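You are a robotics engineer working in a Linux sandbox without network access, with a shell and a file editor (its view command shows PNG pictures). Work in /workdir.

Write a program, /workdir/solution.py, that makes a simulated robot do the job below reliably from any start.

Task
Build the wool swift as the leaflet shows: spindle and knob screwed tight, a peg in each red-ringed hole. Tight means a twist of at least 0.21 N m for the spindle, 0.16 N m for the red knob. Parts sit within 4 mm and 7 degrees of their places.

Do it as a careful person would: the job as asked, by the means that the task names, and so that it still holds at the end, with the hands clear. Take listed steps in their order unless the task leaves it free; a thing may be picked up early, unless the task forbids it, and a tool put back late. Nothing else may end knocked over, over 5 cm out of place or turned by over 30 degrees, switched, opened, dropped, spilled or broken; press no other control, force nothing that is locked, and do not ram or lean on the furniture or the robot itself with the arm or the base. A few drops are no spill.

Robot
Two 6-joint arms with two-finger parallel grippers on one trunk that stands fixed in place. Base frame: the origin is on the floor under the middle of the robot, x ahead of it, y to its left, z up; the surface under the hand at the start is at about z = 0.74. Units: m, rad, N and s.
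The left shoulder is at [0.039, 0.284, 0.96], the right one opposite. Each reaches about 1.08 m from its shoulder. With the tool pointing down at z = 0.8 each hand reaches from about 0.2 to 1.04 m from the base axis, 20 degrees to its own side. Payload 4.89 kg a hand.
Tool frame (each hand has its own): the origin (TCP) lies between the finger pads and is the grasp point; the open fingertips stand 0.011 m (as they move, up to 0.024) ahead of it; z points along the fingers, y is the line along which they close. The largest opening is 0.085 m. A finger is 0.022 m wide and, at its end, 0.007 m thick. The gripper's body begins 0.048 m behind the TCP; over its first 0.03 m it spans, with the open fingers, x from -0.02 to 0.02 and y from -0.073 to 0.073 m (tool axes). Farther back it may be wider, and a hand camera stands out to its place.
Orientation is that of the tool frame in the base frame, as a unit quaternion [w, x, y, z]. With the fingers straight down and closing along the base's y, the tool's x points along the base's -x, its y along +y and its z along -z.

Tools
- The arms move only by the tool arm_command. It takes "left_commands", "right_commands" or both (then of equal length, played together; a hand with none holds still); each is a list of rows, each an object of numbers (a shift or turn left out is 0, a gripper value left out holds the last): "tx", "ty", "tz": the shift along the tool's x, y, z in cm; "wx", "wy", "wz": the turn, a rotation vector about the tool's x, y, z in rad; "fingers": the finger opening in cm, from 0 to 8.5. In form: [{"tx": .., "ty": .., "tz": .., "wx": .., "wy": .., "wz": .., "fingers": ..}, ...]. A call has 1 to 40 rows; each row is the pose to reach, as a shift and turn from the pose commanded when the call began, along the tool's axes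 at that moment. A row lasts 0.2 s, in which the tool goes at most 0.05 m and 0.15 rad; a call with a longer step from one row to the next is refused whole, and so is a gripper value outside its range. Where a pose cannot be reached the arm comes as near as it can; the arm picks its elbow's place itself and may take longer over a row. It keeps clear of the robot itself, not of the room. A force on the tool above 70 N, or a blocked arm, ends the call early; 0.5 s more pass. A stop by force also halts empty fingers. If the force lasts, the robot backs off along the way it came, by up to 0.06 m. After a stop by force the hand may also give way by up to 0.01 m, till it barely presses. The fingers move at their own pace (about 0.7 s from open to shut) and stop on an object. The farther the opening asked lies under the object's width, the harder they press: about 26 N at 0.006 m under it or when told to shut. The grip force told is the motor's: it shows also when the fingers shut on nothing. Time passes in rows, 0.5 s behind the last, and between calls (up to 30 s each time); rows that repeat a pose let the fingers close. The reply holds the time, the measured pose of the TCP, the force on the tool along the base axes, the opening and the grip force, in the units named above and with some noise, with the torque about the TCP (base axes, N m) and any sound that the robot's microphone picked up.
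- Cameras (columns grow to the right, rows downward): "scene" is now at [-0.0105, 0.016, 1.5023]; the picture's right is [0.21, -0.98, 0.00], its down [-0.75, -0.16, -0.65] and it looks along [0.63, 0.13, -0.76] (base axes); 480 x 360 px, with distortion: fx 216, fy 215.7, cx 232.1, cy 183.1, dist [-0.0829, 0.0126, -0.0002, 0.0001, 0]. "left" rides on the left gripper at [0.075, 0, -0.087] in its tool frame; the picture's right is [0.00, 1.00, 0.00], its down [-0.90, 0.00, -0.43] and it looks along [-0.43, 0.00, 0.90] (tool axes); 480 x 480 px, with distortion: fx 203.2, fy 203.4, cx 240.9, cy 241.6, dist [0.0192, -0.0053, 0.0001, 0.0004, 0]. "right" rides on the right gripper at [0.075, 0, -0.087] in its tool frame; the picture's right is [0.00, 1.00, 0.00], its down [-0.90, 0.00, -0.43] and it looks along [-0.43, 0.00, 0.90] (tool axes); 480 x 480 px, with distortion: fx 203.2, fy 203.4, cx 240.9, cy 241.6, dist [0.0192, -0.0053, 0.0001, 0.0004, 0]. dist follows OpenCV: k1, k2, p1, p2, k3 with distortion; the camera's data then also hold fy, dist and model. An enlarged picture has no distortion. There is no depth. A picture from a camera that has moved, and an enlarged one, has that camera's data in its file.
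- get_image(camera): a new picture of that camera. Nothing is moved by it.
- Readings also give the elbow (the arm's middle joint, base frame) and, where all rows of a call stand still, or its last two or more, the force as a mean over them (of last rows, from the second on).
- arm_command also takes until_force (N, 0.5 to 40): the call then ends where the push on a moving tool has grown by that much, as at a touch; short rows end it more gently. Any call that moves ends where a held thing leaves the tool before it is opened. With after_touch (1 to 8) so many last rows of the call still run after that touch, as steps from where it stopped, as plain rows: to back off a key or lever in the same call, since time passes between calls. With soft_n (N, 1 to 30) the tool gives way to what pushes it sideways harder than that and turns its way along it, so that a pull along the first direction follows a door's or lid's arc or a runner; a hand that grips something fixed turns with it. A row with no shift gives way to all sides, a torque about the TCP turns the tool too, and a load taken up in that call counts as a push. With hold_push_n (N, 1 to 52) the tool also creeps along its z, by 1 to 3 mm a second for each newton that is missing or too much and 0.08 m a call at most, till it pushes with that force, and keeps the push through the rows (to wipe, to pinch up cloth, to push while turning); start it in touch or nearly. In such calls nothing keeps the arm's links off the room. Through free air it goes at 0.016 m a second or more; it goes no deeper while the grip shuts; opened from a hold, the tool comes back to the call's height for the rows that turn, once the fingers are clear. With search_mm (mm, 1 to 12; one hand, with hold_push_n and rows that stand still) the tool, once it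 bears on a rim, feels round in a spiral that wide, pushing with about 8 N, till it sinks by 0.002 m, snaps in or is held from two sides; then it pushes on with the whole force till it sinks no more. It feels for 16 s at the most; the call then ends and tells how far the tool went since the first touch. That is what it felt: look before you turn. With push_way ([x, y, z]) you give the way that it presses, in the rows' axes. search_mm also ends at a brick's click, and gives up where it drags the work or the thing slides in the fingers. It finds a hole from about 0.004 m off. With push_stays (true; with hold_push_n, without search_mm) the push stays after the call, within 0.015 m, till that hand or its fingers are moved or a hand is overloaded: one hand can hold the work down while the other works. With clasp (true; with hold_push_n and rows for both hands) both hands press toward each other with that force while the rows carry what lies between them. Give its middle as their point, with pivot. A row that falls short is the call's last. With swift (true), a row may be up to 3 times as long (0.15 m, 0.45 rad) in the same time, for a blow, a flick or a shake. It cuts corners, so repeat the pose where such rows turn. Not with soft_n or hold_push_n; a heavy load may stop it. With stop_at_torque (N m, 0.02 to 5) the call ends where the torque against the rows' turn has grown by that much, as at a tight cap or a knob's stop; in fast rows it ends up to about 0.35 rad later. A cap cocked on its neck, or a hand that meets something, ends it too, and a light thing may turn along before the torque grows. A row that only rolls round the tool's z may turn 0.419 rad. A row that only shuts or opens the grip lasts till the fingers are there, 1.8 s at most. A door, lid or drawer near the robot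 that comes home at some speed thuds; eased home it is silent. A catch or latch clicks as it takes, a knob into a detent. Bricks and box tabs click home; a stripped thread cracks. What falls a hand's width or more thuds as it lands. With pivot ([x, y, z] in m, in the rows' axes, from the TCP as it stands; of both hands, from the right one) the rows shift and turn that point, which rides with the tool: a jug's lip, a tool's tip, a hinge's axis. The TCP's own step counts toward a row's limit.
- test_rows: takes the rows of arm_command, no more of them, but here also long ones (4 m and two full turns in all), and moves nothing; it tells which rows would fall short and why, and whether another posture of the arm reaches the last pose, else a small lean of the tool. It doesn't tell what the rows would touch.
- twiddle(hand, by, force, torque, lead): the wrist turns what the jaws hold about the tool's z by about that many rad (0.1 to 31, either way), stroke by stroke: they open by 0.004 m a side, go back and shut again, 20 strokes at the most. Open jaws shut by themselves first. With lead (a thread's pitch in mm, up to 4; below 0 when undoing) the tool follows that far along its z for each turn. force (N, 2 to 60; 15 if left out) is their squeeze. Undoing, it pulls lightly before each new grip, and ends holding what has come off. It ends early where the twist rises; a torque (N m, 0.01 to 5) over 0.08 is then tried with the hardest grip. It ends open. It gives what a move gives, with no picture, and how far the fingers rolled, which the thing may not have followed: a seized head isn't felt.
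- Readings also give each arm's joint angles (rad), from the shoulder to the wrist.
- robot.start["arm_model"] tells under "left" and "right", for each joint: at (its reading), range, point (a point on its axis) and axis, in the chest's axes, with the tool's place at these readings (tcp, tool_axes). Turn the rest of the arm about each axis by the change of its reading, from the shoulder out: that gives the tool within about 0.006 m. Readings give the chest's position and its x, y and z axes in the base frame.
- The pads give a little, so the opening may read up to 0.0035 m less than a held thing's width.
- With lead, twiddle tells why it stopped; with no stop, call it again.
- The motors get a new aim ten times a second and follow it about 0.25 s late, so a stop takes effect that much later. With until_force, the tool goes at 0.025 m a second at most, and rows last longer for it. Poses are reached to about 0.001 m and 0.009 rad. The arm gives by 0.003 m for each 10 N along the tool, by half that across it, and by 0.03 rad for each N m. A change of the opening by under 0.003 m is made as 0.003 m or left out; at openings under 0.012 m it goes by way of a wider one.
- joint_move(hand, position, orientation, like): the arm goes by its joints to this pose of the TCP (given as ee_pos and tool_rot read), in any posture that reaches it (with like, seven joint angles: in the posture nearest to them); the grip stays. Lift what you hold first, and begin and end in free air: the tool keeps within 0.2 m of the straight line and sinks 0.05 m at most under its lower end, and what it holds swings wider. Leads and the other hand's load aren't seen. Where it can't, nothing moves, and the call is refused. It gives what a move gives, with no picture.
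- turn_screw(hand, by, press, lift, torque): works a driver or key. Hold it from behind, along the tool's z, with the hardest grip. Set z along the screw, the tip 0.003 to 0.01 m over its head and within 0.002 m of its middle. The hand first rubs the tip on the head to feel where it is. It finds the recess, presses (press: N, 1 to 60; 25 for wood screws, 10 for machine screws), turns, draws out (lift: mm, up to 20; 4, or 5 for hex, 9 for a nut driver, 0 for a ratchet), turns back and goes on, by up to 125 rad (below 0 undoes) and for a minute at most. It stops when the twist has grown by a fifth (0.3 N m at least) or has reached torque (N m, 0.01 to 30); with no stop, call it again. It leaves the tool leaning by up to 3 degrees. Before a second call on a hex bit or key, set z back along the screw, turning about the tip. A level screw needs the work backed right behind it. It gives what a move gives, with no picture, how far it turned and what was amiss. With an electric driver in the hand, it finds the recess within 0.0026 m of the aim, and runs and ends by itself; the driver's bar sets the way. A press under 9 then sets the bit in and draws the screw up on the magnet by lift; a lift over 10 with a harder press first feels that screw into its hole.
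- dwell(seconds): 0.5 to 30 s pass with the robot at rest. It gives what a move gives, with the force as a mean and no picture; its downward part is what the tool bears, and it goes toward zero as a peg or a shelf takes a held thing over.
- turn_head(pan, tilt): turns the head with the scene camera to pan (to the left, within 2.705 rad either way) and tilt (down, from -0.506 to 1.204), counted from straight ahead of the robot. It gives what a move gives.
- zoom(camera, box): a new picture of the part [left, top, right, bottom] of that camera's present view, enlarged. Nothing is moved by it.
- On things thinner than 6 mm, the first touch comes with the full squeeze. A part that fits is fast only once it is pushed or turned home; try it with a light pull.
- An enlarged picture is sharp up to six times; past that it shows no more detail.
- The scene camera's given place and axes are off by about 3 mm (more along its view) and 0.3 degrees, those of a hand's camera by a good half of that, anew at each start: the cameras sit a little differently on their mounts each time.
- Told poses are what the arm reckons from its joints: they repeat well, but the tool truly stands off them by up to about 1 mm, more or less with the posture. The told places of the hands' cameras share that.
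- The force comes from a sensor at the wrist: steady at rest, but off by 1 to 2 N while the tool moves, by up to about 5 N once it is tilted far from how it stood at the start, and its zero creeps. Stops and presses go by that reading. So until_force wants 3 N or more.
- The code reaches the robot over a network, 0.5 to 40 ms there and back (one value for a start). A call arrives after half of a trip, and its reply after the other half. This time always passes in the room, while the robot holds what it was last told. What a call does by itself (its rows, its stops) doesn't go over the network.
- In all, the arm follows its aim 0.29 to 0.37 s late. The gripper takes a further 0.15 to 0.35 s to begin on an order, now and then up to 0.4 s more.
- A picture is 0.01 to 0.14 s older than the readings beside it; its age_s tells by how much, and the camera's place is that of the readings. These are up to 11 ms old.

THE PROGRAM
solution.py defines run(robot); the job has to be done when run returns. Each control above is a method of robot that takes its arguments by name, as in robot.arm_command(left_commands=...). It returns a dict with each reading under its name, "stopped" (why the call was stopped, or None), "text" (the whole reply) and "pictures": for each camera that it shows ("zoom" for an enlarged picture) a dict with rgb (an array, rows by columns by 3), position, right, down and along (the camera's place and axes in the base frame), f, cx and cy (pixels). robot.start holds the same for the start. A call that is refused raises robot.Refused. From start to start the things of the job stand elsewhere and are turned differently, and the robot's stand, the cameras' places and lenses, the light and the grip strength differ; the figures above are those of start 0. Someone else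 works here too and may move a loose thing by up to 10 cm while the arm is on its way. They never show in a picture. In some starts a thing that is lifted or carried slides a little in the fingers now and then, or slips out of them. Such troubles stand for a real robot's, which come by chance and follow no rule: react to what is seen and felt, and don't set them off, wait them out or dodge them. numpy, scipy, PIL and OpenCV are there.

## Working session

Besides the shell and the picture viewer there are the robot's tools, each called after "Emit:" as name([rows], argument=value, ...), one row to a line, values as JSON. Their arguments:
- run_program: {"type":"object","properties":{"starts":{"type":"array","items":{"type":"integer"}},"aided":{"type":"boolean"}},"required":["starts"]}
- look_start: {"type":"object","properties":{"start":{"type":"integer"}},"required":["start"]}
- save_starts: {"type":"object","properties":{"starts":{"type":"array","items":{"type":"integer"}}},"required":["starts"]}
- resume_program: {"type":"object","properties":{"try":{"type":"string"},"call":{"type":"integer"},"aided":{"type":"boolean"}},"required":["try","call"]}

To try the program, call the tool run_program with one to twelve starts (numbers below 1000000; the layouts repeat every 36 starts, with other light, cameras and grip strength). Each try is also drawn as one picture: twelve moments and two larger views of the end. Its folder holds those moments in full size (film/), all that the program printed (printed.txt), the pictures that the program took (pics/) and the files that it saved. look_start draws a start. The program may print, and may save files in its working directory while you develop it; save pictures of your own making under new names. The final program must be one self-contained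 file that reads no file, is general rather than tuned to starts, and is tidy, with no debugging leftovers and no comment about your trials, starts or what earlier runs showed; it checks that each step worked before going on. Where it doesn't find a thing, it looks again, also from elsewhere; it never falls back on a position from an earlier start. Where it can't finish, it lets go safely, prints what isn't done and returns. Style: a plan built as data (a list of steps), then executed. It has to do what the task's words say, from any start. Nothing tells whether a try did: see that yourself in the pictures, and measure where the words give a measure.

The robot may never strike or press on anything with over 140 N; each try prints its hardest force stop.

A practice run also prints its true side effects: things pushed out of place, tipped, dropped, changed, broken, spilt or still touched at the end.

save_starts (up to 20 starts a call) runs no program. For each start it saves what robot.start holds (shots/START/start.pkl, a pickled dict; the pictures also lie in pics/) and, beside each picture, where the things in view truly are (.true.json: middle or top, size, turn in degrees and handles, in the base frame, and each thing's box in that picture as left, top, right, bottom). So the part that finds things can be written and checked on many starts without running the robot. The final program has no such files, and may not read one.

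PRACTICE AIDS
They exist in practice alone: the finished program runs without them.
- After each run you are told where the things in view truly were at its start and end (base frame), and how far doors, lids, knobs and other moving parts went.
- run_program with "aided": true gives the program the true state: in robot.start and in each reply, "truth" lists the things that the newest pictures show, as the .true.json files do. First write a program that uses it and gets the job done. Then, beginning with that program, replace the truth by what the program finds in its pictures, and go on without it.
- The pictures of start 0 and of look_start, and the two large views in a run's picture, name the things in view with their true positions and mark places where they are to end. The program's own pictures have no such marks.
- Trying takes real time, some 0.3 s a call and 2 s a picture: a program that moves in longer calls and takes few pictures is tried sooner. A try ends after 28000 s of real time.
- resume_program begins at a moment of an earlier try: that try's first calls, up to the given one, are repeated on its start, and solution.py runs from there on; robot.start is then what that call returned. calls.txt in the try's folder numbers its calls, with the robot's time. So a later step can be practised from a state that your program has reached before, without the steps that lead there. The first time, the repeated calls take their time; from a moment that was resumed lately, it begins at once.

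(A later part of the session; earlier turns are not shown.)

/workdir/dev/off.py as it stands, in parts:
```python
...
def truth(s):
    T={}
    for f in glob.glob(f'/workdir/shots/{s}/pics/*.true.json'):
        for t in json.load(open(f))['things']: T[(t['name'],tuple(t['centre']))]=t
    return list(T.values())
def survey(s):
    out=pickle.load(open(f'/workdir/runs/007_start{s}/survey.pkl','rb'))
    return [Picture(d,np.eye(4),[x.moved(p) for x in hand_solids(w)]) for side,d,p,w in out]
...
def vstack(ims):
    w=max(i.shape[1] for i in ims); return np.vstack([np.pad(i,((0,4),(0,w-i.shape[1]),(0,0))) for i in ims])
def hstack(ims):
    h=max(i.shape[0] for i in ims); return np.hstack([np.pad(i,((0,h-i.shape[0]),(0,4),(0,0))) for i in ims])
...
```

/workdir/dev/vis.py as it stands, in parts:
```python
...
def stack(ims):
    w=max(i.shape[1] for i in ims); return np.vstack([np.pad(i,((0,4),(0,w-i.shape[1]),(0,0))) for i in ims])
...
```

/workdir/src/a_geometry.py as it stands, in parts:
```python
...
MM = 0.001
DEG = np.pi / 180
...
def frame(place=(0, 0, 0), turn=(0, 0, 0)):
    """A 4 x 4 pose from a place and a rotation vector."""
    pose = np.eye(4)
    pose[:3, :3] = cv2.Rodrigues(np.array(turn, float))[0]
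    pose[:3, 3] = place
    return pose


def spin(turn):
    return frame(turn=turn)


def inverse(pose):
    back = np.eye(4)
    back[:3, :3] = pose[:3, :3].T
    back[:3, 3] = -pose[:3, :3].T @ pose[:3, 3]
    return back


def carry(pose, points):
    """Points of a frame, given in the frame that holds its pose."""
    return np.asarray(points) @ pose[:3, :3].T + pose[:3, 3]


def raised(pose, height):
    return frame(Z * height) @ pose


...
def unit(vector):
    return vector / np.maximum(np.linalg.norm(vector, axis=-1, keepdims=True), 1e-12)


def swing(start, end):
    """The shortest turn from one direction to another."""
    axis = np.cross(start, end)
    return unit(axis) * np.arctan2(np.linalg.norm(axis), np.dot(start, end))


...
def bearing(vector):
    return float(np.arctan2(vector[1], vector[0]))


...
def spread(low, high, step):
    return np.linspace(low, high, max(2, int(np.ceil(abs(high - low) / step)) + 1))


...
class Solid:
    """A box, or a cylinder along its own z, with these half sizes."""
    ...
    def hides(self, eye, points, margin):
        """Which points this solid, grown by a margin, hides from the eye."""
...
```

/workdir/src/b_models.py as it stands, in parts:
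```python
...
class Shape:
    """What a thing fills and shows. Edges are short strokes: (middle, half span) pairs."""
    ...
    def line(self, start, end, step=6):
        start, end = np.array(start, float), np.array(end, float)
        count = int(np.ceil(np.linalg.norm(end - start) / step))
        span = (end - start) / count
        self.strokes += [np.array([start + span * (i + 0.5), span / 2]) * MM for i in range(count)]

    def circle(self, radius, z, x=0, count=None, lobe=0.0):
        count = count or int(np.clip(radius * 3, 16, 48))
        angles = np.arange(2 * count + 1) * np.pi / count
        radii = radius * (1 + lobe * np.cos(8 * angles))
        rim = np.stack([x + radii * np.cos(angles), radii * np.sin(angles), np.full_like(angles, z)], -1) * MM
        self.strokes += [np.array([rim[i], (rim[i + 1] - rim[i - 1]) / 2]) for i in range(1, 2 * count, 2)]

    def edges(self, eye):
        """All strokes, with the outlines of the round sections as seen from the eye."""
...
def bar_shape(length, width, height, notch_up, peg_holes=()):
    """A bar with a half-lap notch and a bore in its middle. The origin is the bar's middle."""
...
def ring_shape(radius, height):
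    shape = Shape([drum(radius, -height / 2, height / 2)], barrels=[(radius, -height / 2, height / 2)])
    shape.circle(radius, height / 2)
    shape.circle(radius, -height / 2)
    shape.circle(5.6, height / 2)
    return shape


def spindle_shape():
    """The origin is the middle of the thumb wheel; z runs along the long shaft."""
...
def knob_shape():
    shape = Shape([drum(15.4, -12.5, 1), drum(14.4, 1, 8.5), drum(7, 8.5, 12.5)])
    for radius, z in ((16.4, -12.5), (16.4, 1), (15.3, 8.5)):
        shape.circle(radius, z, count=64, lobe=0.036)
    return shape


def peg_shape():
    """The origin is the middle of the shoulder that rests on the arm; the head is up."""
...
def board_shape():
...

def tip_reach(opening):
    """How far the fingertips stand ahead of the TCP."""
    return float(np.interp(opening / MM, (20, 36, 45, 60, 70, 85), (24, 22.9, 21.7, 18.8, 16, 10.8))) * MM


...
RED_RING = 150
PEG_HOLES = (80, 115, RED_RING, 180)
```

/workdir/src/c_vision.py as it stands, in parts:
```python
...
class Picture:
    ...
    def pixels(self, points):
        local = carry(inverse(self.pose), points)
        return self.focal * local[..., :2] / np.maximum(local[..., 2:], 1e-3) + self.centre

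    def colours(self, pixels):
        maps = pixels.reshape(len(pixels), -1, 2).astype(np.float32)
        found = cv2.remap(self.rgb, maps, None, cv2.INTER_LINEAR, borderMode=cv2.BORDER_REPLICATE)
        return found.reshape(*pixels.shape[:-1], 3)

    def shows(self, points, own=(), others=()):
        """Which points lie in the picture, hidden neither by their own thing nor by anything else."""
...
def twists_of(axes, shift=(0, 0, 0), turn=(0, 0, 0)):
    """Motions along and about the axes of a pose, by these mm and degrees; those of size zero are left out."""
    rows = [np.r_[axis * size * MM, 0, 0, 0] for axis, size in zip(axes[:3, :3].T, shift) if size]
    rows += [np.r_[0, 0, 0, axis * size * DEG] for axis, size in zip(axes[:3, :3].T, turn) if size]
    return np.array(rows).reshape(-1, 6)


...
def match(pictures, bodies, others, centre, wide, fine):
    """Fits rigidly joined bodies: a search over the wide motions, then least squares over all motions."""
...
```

```bash
cd /workdir; cat >> src/b_models.py <<'EOF'

# Colours as spans of log(red / green), log(blue / green) and brightness.
GREEN = ((-0.45, -0.08), (-0.35, -0.05), (0.1, 0.9))
BROWN = ((0.17, 0.70), (-0.70, -0.05), (0.1, 0.72))
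CREAM = ((0.00, 0.14), (-0.32, -0.07), (0.6, 1.1))
PINE = ((0.04, 0.28), (-0.55, -0.12), (0.45, 1.1))
BRASS = ((0.03, 0.35), (-1.20, -0.25), (0.3, 1.1))
RED = ((0.55, 2.50), (-0.25, 0.20), (0.0, 0.7))
WHITE = ((-0.04, 0.05), (-0.06, 0.04), (0.7, 1.1))
STEEL = ((-0.22, 0.04), (-0.04, 0.20), (0.1, 1.1))


@dataclass
class Kind:
    """A sort of thing: its shape, its colour at some spots, and how it rests on a flat top."""
    shape: Shape
    colour: tuple
    spots: np.ndarray
    rest: np.ndarray
    period: float
    width: float = 0.0
    is_round: bool = False

    @property
    def radius(self):
        return float(np.linalg.norm(np.array(self.shape.strokes)[:, 0], axis=-1).max())


def spots(xs, ys, zs):
    return np.array(list(itertools.product(xs, ys, zs)), float) * MM


def bar_kind(length, width, height, notch_up, colour, peg_holes=()):
    along = [x for x in np.linspace(-length / 2 + 6, length / 2 - 6, 14) if abs(abs(x) - RED_RING) > 14 and abs(x) > 28]
    return Kind(bar_shape(length, width, height, notch_up, peg_holes), colour,
                spots(along, (-width / 3.2, width / 3.2), [height / 2]), frame(Z * height / 2 * MM), np.pi, width * MM)


def ring_kind(radius, height, colour):
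    middle = (radius + 6) / 2 / np.sqrt(2)
    return Kind(ring_shape(radius, height), colour, spots((-middle, middle), (-middle, middle), [height / 2]),
                frame(Z * height / 2 * MM), 0.0, 2 * radius * MM, True)


FOOT_BELOW = bar_kind(260, 45, 26, True, GREEN)
FOOT_ABOVE = bar_kind(260, 45, 26, False, GREEN)
ARM_BELOW = bar_kind(400, 36, 18, True, BROWN, PEG_HOLES)
ARM_ABOVE = bar_kind(400, 36, 18, False, CREAM, PEG_HOLES)
SPACER = ring_kind(18.75, 22, BROWN)
BEARING = ring_kind(20.75, 9, WHITE)
COLLAR = ring_kind(12.8, 9, BRASS)
KNOB = Kind(knob_shape(), RED, spots((-7, 7), (-7, 7), [11]), frame(Z * 12.5 * MM), np.pi / 4, 32.5 * MM, True)
SPINDLE = Kind(spindle_shape(), STEEL, spots([0], [0], (-15, 0, 20, 40, 60)),
               frame(Z * 16.8 * MM, Y * 99.8 * DEG), 2 * np.pi, 32 * MM, True)
PEG = Kind(peg_shape(), CREAM, spots([0], [0], (5, 20, 35, 50, 65, 77)),
           frame(Z * 8.5 * MM, Y * 89.2 * DEG), 2 * np.pi, 19 * MM, True)
BOARD = Kind(board_shape(), PINE, spots((-55, 0, 55), range(-150, 151, 50), [12]), frame(Z * 12 * MM), np.pi)
LEAFLET = Kind(leaflet_shape(), WHITE, spots([5], range(-200, 201, 25), [7]), np.eye(4), 2 * np.pi)
EOF
python3 - <<'EOF'
import re
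p='/workdir/src/b_models.py'; s=open(p).read()
s=s.replace('''def tip_reach(opening):''','''def leaflet_shape():
    """A card that leans back along +x. The origin is the middle of its lower edge."""
    slope = np.array([0.58, 0, 0.815])
    shape = Shape([Solid(frame(slope * 163 * MM + X * 3 * MM, swing(Z, slope)), np.array([2, 210, 163]) * MM)])
    shape.line((0, -210, 2), (0, 210, 2))
    for y in (-210, 210):
        shape.line((0, y, 2), slope * 80 + (0, y, 2), step=3)
    return shape


def tip_reach(opening):''')
open(p,'w').write(s)
EOF
cat > src/d_search.py <<'EOF'


# ---------------------------------------------------------------- finding things anywhere on the table

def likeness(rgb, colour):
    """How well colours agree with a colour's spans, from 0 to 1."""
    red, green, blue = np.moveaxis(rgb + 0.02, -1, 0)
    miss = 0.0
    for value, (low, high), soft in zip((np.log(red / green), np.log(blue / green), green), colour, (0.05, 0.04, 0.12)):
        miss = miss + ((value - np.clip(value, low, high)) / soft) ** 2
    return np.exp(-miss)


def colour_share(pictures, kind, pose, others=()):
    """How well the visible spots of a thing show its colour."""
    points = carry(pose, kind.spots)
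    found = [likeness(picture.colours(picture.pixels(points)[None])[0], kind.colour)[picture.shows(points, (), others)]
             for picture in pictures]
    found = np.hstack(found)
    return float(found.mean()) if len(found) else 0.5


class TopView:
    """Pictures merged into a view from above of one level: its colours and its edges in eight directions."""
    CELL = 3 * MM
    LOW, HIGH = np.array([0.15, -0.66]), np.array([1.2, 1.08])

    def __init__(self, pictures, height):
        cells = np.rint((self.HIGH - self.LOW) / self.CELL).astype(int)
        xs, ys = (low + (np.arange(2 * count) - 0.5) * self.CELL / 2 for low, count in zip(self.LOW, cells))
        fine = np.stack([*np.meshgrid(xs, ys, indexing="ij"), np.full((len(xs), len(ys)), height)], -1)
        self.steepness = np.zeros(cells, np.float32)
        self.rgb = np.zeros((*cells, 3), np.float32)
        self.edges = np.zeros((8, *cells), np.float32)
        for picture in pictures:
            self.add(picture, fine, tuple(cells[::-1]))

    def add(self, picture, fine, size):
        sparse = fine[2::4, 2::4]
        shown = picture.shows(sparse.reshape(-1, 3)).reshape(sparse.shape[:2]).astype(np.uint8)
        steepness = cv2.erode(shown, np.ones((3, 3), np.uint8)) * unit(picture.eye - sparse)[..., 2]
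        steepness = cv2.resize(steepness.astype(np.float32), size, interpolation=cv2.INTER_NEAREST)
        better = steepness > self.steepness
        rgb = picture.colours(picture.pixels(fine))
        down, across = (cv2.Sobel(rgb, cv2.CV_32F, *order) / 8 for order in ((0, 1), (1, 0)))
        xx, yy, xy = (down ** 2).sum(-1), (across ** 2).sum(-1), (down * across).sum(-1)
        size_of_change = np.sqrt(np.hypot(xx - yy, 2 * xy))
        direction = np.arctan2(2 * xy, xx - yy) / 2
        for index in range(8):
            agreement = np.maximum(np.cos(2 * (direction - index * np.pi / 8)), 0) ** 2
            evidence = cv2.dilate(agreement * size_of_change / (size_of_change + 0.04), np.ones((3, 3), np.uint8))
            self.edges[index][better] = cv2.resize(evidence, size, interpolation=cv2.INTER_AREA)[better]
        self.rgb[better] = cv2.resize(rgb, size, interpolation=cv2.INTER_AREA)[better]
        self.steepness = np.maximum(self.steepness, steepness)

    def candidates(self, kind, rest, count):
        """The most likely poses of a thing that rests so, best first."""
        eye = carry(inverse(rest), Z * 9.0)
        strokes = kind.shape.edges(eye)
        for solid in kind.shape.solids:
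            strokes = strokes[~solid.hides(eye, strokes[:, 0], -0.3 * MM)]
        heights = carry(rest, strokes[:, 0])[:, 2]
        strokes = strokes[np.abs(heights - level_of(kind, rest)) < 11 * MM]
        strokes = strokes[np.linspace(0, len(strokes) - 1, min(len(strokes), 70)).astype(int)]
        rim = int(kind.radius / self.CELL) + 3
        layers = np.pad(np.vstack([self.edges, likeness(self.rgb, kind.colour)[None].astype(np.float32)]),
                        ((0, 0), (rim, rim), (rim, rim)))
        rows, columns = self.steepness.shape

        def mean_under(points, layer_numbers):
            total = np.zeros((rows, columns), np.float32)
            for (row, column), layer in zip(np.rint(points[:, :2] / self.CELL).astype(int) + rim, layer_numbers):
                total += layers[layer, row:row + rows, column:column + columns]
            return total / len(points)

        best, best_yaw = np.zeros((2, rows, columns), np.float32)
        for yaw in spread(0, kind.period, 5 * MM / kind.radius)[:-1]:
            pose = spin(Z * yaw) @ rest
            spans = strokes[:, 1] @ pose[:3, :3].T
            directions = np.rint(np.arctan2(spans[:, 1], spans[:, 0]) / (np.pi / 8) + 4).astype(int) % 8
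            score = (mean_under(carry(pose, strokes[:, 0]), directions)
                     * (0.15 + mean_under(carry(pose, kind.spots), itertools.repeat(8))))
            best_yaw[score > best] = yaw
            best = np.maximum(best, score)
        poses = []
        for _ in range(count):
            row, column = np.unravel_index(best.argmax(), best.shape)
            poses.append(frame((*(self.LOW + self.CELL * np.array([row, column])), 0), Z * best_yaw[row, column]) @ rest)
            cv2.circle(best, (int(column), int(row)), max(4, int(0.4 * kind.radius / self.CELL)), 0.0, -1)
        return poses

    def front_edge(self):
        """Where the table ends toward the robot: the nearest strong step from floor colours to the bluer top."""
        red, green, blue = np.moveaxis(self.rgb + 0.02, -1, 0)
        ys = self.LOW[1] + self.CELL * np.arange(red.shape[1])
        seen = (self.steepness > 0) & (ys > -0.3) & (ys < 0.7)
        rows = np.flatnonzero((seen.sum(1) > 100) & (self.LOW[0] + self.CELL * np.arange(len(red)) < 0.6))
        blueness = np.array([np.median(np.log(blue / red)[row, seen[row]]) for row in rows])
        rises = np.array([np.median(blueness[i:i + 5]) - np.median(blueness[max(i - 5, 0):i]) for i in range(3, len(rows) - 5)])
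        strong = np.flatnonzero(rises > 0.07)
        first = strong[0] + 3 + np.argmax(np.diff(blueness)[strong[0] + 2:strong[0] + 8]) if len(strong) else 3
        return float(self.LOW[0] + self.CELL * rows[first])


def level_of(kind, rest):
    """The height at which a resting thing shows its outline best."""
    return float(carry(rest, kind.spots)[:, 2].mean())


def flat_twists(kind, pose, reach):
    """The motions left to a thing that rests on a top: along it and, unless it is an upright ring, about its normal."""
    turn = 0 if kind.period == 0 else min(reach * MM / kind.radius / DEG, 23)
    return twists_of(np.eye(4), (reach, reach, 0), (0, 0, turn))


def sightings(pictures, kind, rest, count=4):
    """Rough poses of a thing with their merit, best first."""
    found = []
    for pose in TopView(pictures, level_of(kind, rest)).candidates(kind, rest, count):
        near = [picture for picture in pictures if picture.shows(carry(pose, kind.spots)).any()]
        fit = match(near, [(kind.shape, pose)], [], pose[:3, 3], flat_twists(kind, pose, 6), twists_of(np.eye(4), (0, 0, 1.5)))
        pose = fit.motion @ pose
        found.append((fit.support * colour_share(near or pictures, kind, pose), pose))
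    return sorted(found, key=lambda each: -each[0])
EOF
cd dev; cat > m7.py <<'EOF'
from off import *
K={'lower foot':FOOT_BELOW,'upper foot':FOOT_ABOVE,'dark arm':ARM_BELOW,'pale arm':ARM_ABOVE,'spindle':SPINDLE,'parts board':BOARD,'red knob':KNOB,'wooden spacer':SPACER,'bearing ring':BEARING,'brass collar':COLLAR,'leaflet':LEAFLET}
for s in map(int,sys.argv[1:]):
    pics=survey(s); T={t['name']:t for t in truth(s)}
    t0=time.time(); print('start',s,'front',round(TopView(pics,0.74).front_edge(),3),round(time.time()-t0,1))
    for n,k in K.items():
        t0=time.time()
        rest=raised(k.rest,0.764 if k in () or n in('red knob','wooden spacer','bearing ring','brass collar') else 0.74)
        f=sightings(pics,k,rest)
        o=[]
        for m,p in f[:3]:
            c=carry(p,Z*0.025) if n=='spindle' else p[:3,3]
            e=np.linalg.norm((c-T[n]['centre'])[:2])*1000 if n in T and n!='leaflet' else -1
            o.append(f'{m:.2f}/{e:.0f}' if e>=0 else f'{m:.2f} {np.round(c,3)} {bearing(p[:3,0])/DEG:.0f}')
        print(f'  {n:14s}',*o,f'{time.time()-t0:.1f}s')
EOF
python3 m7.py 4 16
```

```text
start 4 front 0.306 1.2
  lower foot     0.71/4 0.67/171 0.40/150 1.7s
  upper foot     0.72/4 0.68/164 0.40/53 1.9s
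  dark arm       0.95/4 0.42/84 0.38/80 2.5s
  pale arm       1.00/3 0.43/80 0.36/81 2.3s
  spindle        0.75/5 0.52/26 0.39/648 1.8s
  parts board    0.96/2 0.40/104 0.39/68 2.0s
  red knob       0.89/2 0.61/614 0.45/822 1.1s
  wooden spacer  0.84/4 0.73/612 0.56/610 1.0s
  bearing ring   0.76/4 0.63/401 0.56/393 1.2s
  brass collar   0.90/3 0.70/267 0.60/261 1.0s
  leaflet        0.88 [ 0.966 -0.113  0.742] -0 0.73 [0.387 0.625 0.741] 180 0.70 [ 0.386 -0.255  0.74 ] -0 2.6s
start 16 front 0.306 1.1
  lower foot     0.78/336 0.69/1 0.36/55 1.8s
  upper foot     0.83/0 0.67/335 0.37/327 1.9s
  dark arm       0.91/3 0.45/488 0.43/78 2.3s
  pale arm       0.99/3 0.43/80 0.38/79 2.3s
  spindle        0.94/1 0.66/9 0.53/174 1.7s
  parts board    0.89/1 0.53/68 0.51/1127 1.8s
  red knob       0.78/1 0.30/687 0.24/816 1.3s
  wooden spacer  0.78/0 0.49/680 0.41/10 1.1s
  bearing ring   0.78/0 0.63/315 0.60/340 1.2s
  brass collar   0.88/0 0.69/266 0.60/259 1.1s
  leaflet        0.87 [ 0.967 -0.118  0.743] 0 0.50 [ 0.969 -0.031  0.74 ] -0 0.49 [ 0.973 -0.224  0.741] 0 2.5s
```

```bash
cd /workdir; ls; wc -l src/*.py; cat src/a_geometry.py src/b_models.py
```

```text
dev
pics
runs
shots
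solution.py
src
start0
  161 src/a_geometry.py
  195 src/b_models.py
  171 src/c_vision.py
  124 src/d_search.py
  176 src/e_arm.py
  827 total
"""Builds the wool swift of the leaflet with two arms and their hand cameras.

Every part has a small model. A survey finds the parts roughly, and before each grasp and each
fit the model's edges are matched to a close picture. The leaflet's steps are listed in PLAN.
"""
import itertools
from dataclasses import dataclass, field

import cv2
import numpy as np
from scipy.spatial.transform import Rotation

MM = 0.001
DEG = np.pi / 180
TABLE = 0.74
X, Y, Z = np.eye(3)


class Trouble(Exception):
    """A step did not go as it should."""


# ---------------------------------------------------------------- poses and solids

def frame(place=(0, 0, 0), turn=(0, 0, 0)):
    """A 4 x 4 pose from a place and a rotation vector."""
    pose = np.eye(4)
    pose[:3, :3] = cv2.Rodrigues(np.array(turn, float))[0]
    pose[:3, 3] = place
    return pose


def spin(turn):
    return frame(turn=turn)


def inverse(pose):
    back = np.eye(4)
    back[:3, :3] = pose[:3, :3].T
    back[:3, 3] = -pose[:3, :3].T @ pose[:3, 3]
    return back


def carry(pose, points):
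    """Points of a frame, given in the frame that holds its pose."""
    return np.asarray(points) @ pose[:3, :3].T + pose[:3, 3]


def raised(pose, height):
    return frame(Z * height) @ pose


def turned_about(pose, centre, turn):
    return frame(centre, turn) @ frame(-np.asarray(centre)) @ pose


def turn_of(pose):
    return Rotation.from_matrix(pose[:3, :3]).as_rotvec()


def unit(vector):
    return vector / np.maximum(np.linalg.norm(vector, axis=-1, keepdims=True), 1e-12)


def swing(start, end):
    """The shortest turn from one direction to another."""
    axis = np.cross(start, end)
    return unit(axis) * np.arctan2(np.linalg.norm(axis), np.dot(start, end))


def angle_between(first, second):
    return float(np.arctan2(np.linalg.norm(np.cross(first, second)), np.dot(first, second)))


def wrapped(angle, period=2 * np.pi):
    return (angle + period / 2) % period - period / 2


def bearing(vector):
    return float(np.arctan2(vector[1], vector[0]))


def gap(first, second):
    """The distance between the origins of two poses."""
    return float(np.linalg.norm(first[:3, 3] - second[:3, 3]))


def spread(low, high, step):
    return np.linspace(low, high, max(2, int(np.ceil(abs(high - low) / step)) + 1))


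@dataclass
class Solid:
    """A box, or a cylinder along its own z, with these half sizes."""
    pose: np.ndarray
    half: np.ndarray
    is_round: bool = False

    def moved(self, pose):
        return Solid(pose @ self.pose, self.half, self.is_round)

    def local(self, points):
        return (points - self.pose[:3, 3]) @ self.pose[:3, :3]

    def distance(self, points):
        """The signed distance of each point from the surface."""
        local = np.abs(self.local(points))
        if self.is_round:
            over = np.stack([np.hypot(local[..., 0], local[..., 1]), local[..., 2]], -1) - self.half[1:]
        else:
            over = local - self.half
        return np.linalg.norm(np.maximum(over, 0), axis=-1) + np.minimum(over.max(-1), 0)

    def hides(self, eye, points, margin):
        """Which points this solid, grown by a margin, hides from the eye."""
        start = self.local(eye)
        way = self.local(points) - start
        way[np.abs(way) < 1e-9] = 1e-9
        half = np.maximum(self.half + margin, 1e-5)
        ends = np.stack([(-half - start) / way, (half - start) / way])
        enter, leave = ends.min(0).max(-1), ends.max(0).min(-1)
        if self.is_round:
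            square = (way[:, :2] ** 2).sum(-1)
            middle = -(way[:, :2] @ start[:2]) / square
            chord = np.sqrt(np.maximum(middle ** 2 - (start[:2] @ start[:2] - half[0] ** 2) / square, 0))
            enter, leave = np.maximum(enter, middle - chord), np.minimum(leave, middle + chord)
        return np.maximum(enter, 0) < np.minimum(leave, 1)

    def skin(self, step):
        """Points spread over the surface."""
        axes = [spread(-half, half, step) for half in self.half]
        if self.is_round:
            angles = spread(0, 2 * np.pi, step / self.half[0])[1:]
            points = [(self.half[0] * np.cos(a), self.half[0] * np.sin(a), z) for a in angles for z in axes[2]]
            points += [(0, 0, -self.half[2]), (0, 0, self.half[2])]
        else:
            grid = np.stack(np.meshgrid(*axes), -1).reshape(-1, 3)
            points = grid[(np.abs(grid) > self.half - 1e-9).any(-1)]
        return carry(self.pose, points)


def block(xs, ys, zs):
    """A box from its spans in mm."""
    spans = np.array([xs, ys, zs]) * MM
    return Solid(frame(spans.mean(1)), np.abs(spans[:, 1] - spans[:, 0]) / 2)


def drum(radius, low, high):
    """A cylinder round the z axis from its measures in mm."""
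    return Solid(frame(Z * (low + high) / 2 * MM), np.array([radius, radius, (high - low) / 2]) * MM, True)


def clearance(points, solids, enough=0.05):
    """The least distance from the points to the solids, counted up to what is enough."""
    low, high = points.min(0), points.max(0)
    middle, radius = (low + high) / 2, np.linalg.norm(high - low) / 2
    least = enough
    for solid in solids:
        if np.linalg.norm(solid.pose[:3, 3] - middle) - np.linalg.norm(solid.half) - radius < least:
            least = min(least, float(solid.distance(points).min()))
    return least


# ---------------------------------------------------------------- the parts' and the hand's shapes

@dataclass
class Shape:
    """What a thing fills and shows. Edges are short strokes: (middle, half span) pairs."""
    solids: list
    strokes: list = field(default_factory=list)
    barrels: list = field(default_factory=list)

    def line(self, start, end, step=6):
        start, end = np.array(start, float), np.array(end, float)
        count = int(np.ceil(np.linalg.norm(end - start) / step))
        span = (end - start) / count
        self.strokes += [np.array([start + span * (i + 0.5), span / 2]) * MM for i in range(count)]

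    def circle(self, radius, z, x=0, count=None, lobe=0.0):
        count = count or int(np.clip(radius * 3, 16, 48))
        angles = np.arange(2 * count + 1) * np.pi / count
        radii = radius * (1 + lobe * np.cos(8 * angles))
        rim = np.stack([x + radii * np.cos(angles), radii * np.sin(angles), np.full_like(angles, z)], -1) * MM
        self.strokes += [np.array([rim[i], (rim[i + 1] - rim[i - 1]) / 2]) for i in range(1, 2 * count, 2)]

    def edges(self, eye):
        """All strokes, with the outlines of the round sections as seen from the eye."""
        outline = Shape([])
        for radius, low, high in self.barrels:
            opening = np.arccos(min(1.0, radius * MM / max(np.hypot(*eye[:2]), 1e-6)))
            for angle in bearing(eye) + np.array([opening, -opening]):
                x, y = radius * np.cos(angle), radius * np.sin(angle)
                outline.line((x, y, low), (x, y, high), step=2.5)
        return np.array(self.strokes + outline.strokes)

    def skin(self, step=6 * MM):
        return np.vstack([solid.skin(step) for solid in self.solids])


def bar_shape(length, width, height, notch_up, peg_holes=()):
    """A bar with a half-lap notch and a bore in its middle. The origin is the bar's middle."""
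    x, y, z, notch = length / 2, width / 2, height / 2, width / 2 + 0.3
    shape = Shape([block((notch, x), (-y, y), (-z, z)), block((-x, -notch), (-y, y), (-z, z)),
                   block((-notch - 1, notch + 1), (-y, y), (-z, 0) if notch_up else (0, z))])
    open_z = z if notch_up else -z
    for side in (1, -1):
        shape.line((-x, side * y, -open_z), (x, side * y, -open_z))
        shape.line((-notch, side * y, 0), (notch, side * y, 0))
        shape.line((side * (notch + 0.3), -y, open_z * 0.9), (side * (notch + 0.3), y, open_z * 0.9), step=4)
        for level in (z, -z):
            shape.line((side * x, -y, level), (side * x, y, level), step=3)
        for end in (1, -1):
            shape.line((end * (notch + 2), side * y, open_z), (end * x, side * y, open_z))
        for along in peg_holes:
            shape.circle(5.4, z, side * along, count=12)
            if along == RED_RING:
                shape.circle(13.0, z, side * along)
    shape.circle(4.25, 0 if notch_up else z, count=20)
    return shape


def ring_shape(radius, height):
    shape = Shape([drum(radius, -height / 2, height / 2)], barrels=[(radius, -height / 2, height / 2)])
    shape.circle(radius, height / 2)
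    shape.circle(radius, -height / 2)
    shape.circle(5.6, height / 2)
    return shape


def spindle_shape():
    """The origin is the middle of the thumb wheel; z runs along the long shaft."""
    shape = Shape([drum(3.7, -28, -6), drum(16, -6.3, 6.3), drum(4, 6, 77.3)],
                  barrels=[(3.6, -26, -8), (16, -6, 6), (4, 8, 67), (3.6, 68, 76)])
    for radius, z in ((15.7, 6.6), (15.7, -6.6), (3.4, 77.6), (3.2, -27.6)):
        shape.circle(radius, z)
    return shape


def knob_shape():
    shape = Shape([drum(15.4, -12.5, 1), drum(14.4, 1, 8.5), drum(7, 8.5, 12.5)])
    for radius, z in ((16.4, -12.5), (16.4, 1), (15.3, 8.5)):
        shape.circle(radius, z, count=64, lobe=0.036)
    return shape


def peg_shape():
    """The origin is the middle of the shoulder that rests on the arm; the head is up."""
    shape = Shape([drum(5, -15, 0), drum(8.5, 0, 5), drum(7, 5, 73), drum(9.5, 73, 80), drum(5, 80, 85)],
                  barrels=[(5, -14, -1), (8.5, 0, 5), (7, 11, 66), (9.5, 73, 80)])
    for radius, z in ((8.5, 0), (9.5, 80), (5, -14.5)):
        shape.circle(radius, z)
    return shape


def board_shape():
    shape = Shape([block((-65, 65), (-160, 160), (-12, 12))])
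    corners = [(65, 160), (-65, 160), (-65, -160), (65, -160)]
    for z in (12, -12):
        for start, end in zip(corners, corners[1:] + corners[:1]):
            shape.line((*start, z), (*end, z))
    return shape


def leaflet_shape():
    """A card that leans back along +x. The origin is the middle of its lower edge."""
    slope = np.array([0.58, 0, 0.815])
    shape = Shape([Solid(frame(slope * 163 * MM + X * 3 * MM, swing(Z, slope)), np.array([2, 210, 163]) * MM)])
    shape.line((0, -210, 2), (0, 210, 2))
    for y in (-210, 210):
        shape.line((0, y, 2), slope * 80 + (0, y, 2), step=3)
    return shape


def tip_reach(opening):
    """How far the fingertips stand ahead of the TCP."""
    return float(np.interp(opening / MM, (20, 36, 45, 60, 70, 85), (24, 22.9, 21.7, 18.8, 16, 10.8))) * MM


def hand_solids(opening):
    """The gripper, its camera and the wrist in the tool frame."""
    half, tip = opening / MM / 2, tip_reach(opening) / MM
    solids = [block((-17, 17), (-17, 17), (-60, -48)), block((-17, 17), (-40, 40), (-100, -60)),
              block((-53, -30), (-16, 16), (-120, -80)), drum(40, -142, -95), drum(45, -290, -142)]
    for side in (1, -1):
        solids += [block((-11, 11), (side * half, side * (half + 7)), (tip - 7, tip)),
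                   block((-11, 11), (side * half, side * (half + 13.5)), (tip - 38, tip - 6.5)),
                   block((-15, 15), (side * (half + 1), side * (half + 32)), (tip - 56, tip - 38))]
        links = [((half + 7, tip - 43), (12.7, -76), 19.5), ((half + 26, tip - 50), (63, -62 - half * 0.66), 17.5)]
        for start, end, width in links:
            start, end = (np.array([0, side * y, z]) * MM for y, z in (start, end))
            solids.append(Solid(frame((start + end) / 2, swing(Z, unit(start - end))),
                                np.array([width * MM, 6 * MM, np.linalg.norm(end - start) / 2 + 5 * MM])))
    return solids


CAMERA_BODY = block((66, 102), (-22, 22), (-116, -78))
RED_RING = 150
PEG_HOLES = (80, 115, RED_RING, 180)

# Colours as spans of log(red / green), log(blue / green) and brightness.
GREEN = ((-0.45, -0.08), (-0.35, -0.05), (0.1, 0.9))
BROWN = ((0.17, 0.70), (-0.70, -0.05), (0.1, 0.72))
CREAM = ((0.00, 0.14), (-0.32, -0.07), (0.6, 1.1))
PINE = ((0.04, 0.28), (-0.55, -0.12), (0.45, 1.1))
BRASS = ((0.03, 0.35), (-1.20, -0.25), (0.3, 1.1))
RED = ((0.55, 2.50), (-0.25, 0.20), (0.0, 0.7))
WHITE = ((-0.04, 0.05), (-0.06, 0.04), (0.7, 1.1))
STEEL = ((-0.22, 0.04), (-0.04, 0.20), (0.1, 1.1))


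@dataclass
class Kind:
    """A sort of thing: its shape, its colour at some spots, and how it rests on a flat top."""
    shape: Shape
    colour: tuple
    spots: np.ndarray
    rest: np.ndarray
    period: float
    width: float = 0.0
    is_round: bool = False

    @property
    def radius(self):
        return float(np.linalg.norm(np.array(self.shape.strokes)[:, 0], axis=-1).max())


def spots(xs, ys, zs):
    return np.array(list(itertools.product(xs, ys, zs)), float) * MM


def bar_kind(length, width, height, notch_up, colour, peg_holes=()):
    along = [x for x in np.linspace(-length / 2 + 6, length / 2 - 6, 14) if abs(abs(x) - RED_RING) > 14 and abs(x) > 28]
    return Kind(bar_shape(length, width, height, notch_up, peg_holes), colour,
                spots(along, (-width / 3.2, width / 3.2), [height / 2]), frame(Z * height / 2 * MM), np.pi, width * MM)


def ring_kind(radius, height, colour):
    middle = (radius + 6) / 2 / np.sqrt(2)
    return Kind(ring_shape(radius, height), colour, spots((-middle, middle), (-middle, middle), [height / 2]),
                frame(Z * height / 2 * MM), 0.0, 2 * radius * MM, True)


FOOT_BELOW = bar_kind(260, 45, 26, True, GREEN)
FOOT_ABOVE = bar_kind(260, 45, 26, False, GREEN)
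ARM_BELOW = bar_kind(400, 36, 18, True, BROWN, PEG_HOLES)
ARM_ABOVE = bar_kind(400, 36, 18, False, CREAM, PEG_HOLES)
SPACER = ring_kind(18.75, 22, BROWN)
BEARING = ring_kind(20.75, 9, WHITE)
COLLAR = ring_kind(12.8, 9, BRASS)
KNOB = Kind(knob_shape(), RED, spots((-7, 7), (-7, 7), [11]), frame(Z * 12.5 * MM), np.pi / 4, 32.5 * MM, True)
SPINDLE = Kind(spindle_shape(), STEEL, spots([0], [0], (-15, 0, 20, 40, 60)),
               frame(Z * 16.8 * MM, Y * 99.8 * DEG), 2 * np.pi, 32 * MM, True)
PEG = Kind(peg_shape(), CREAM, spots([0], [0], (5, 20, 35, 50, 65, 77)),
           frame(Z * 8.5 * MM, Y * 89.2 * DEG), 2 * np.pi, 19 * MM, True)
BOARD = Kind(board_shape(), PINE, spots((-55, 0, 55), range(-150, 151, 50), [12]), frame(Z * 12 * MM), np.pi)
LEAFLET = Kind(leaflet_shape(), WHITE, spots([5], range(-200, 201, 25), [7]), np.eye(4), 2 * np.pi)
```

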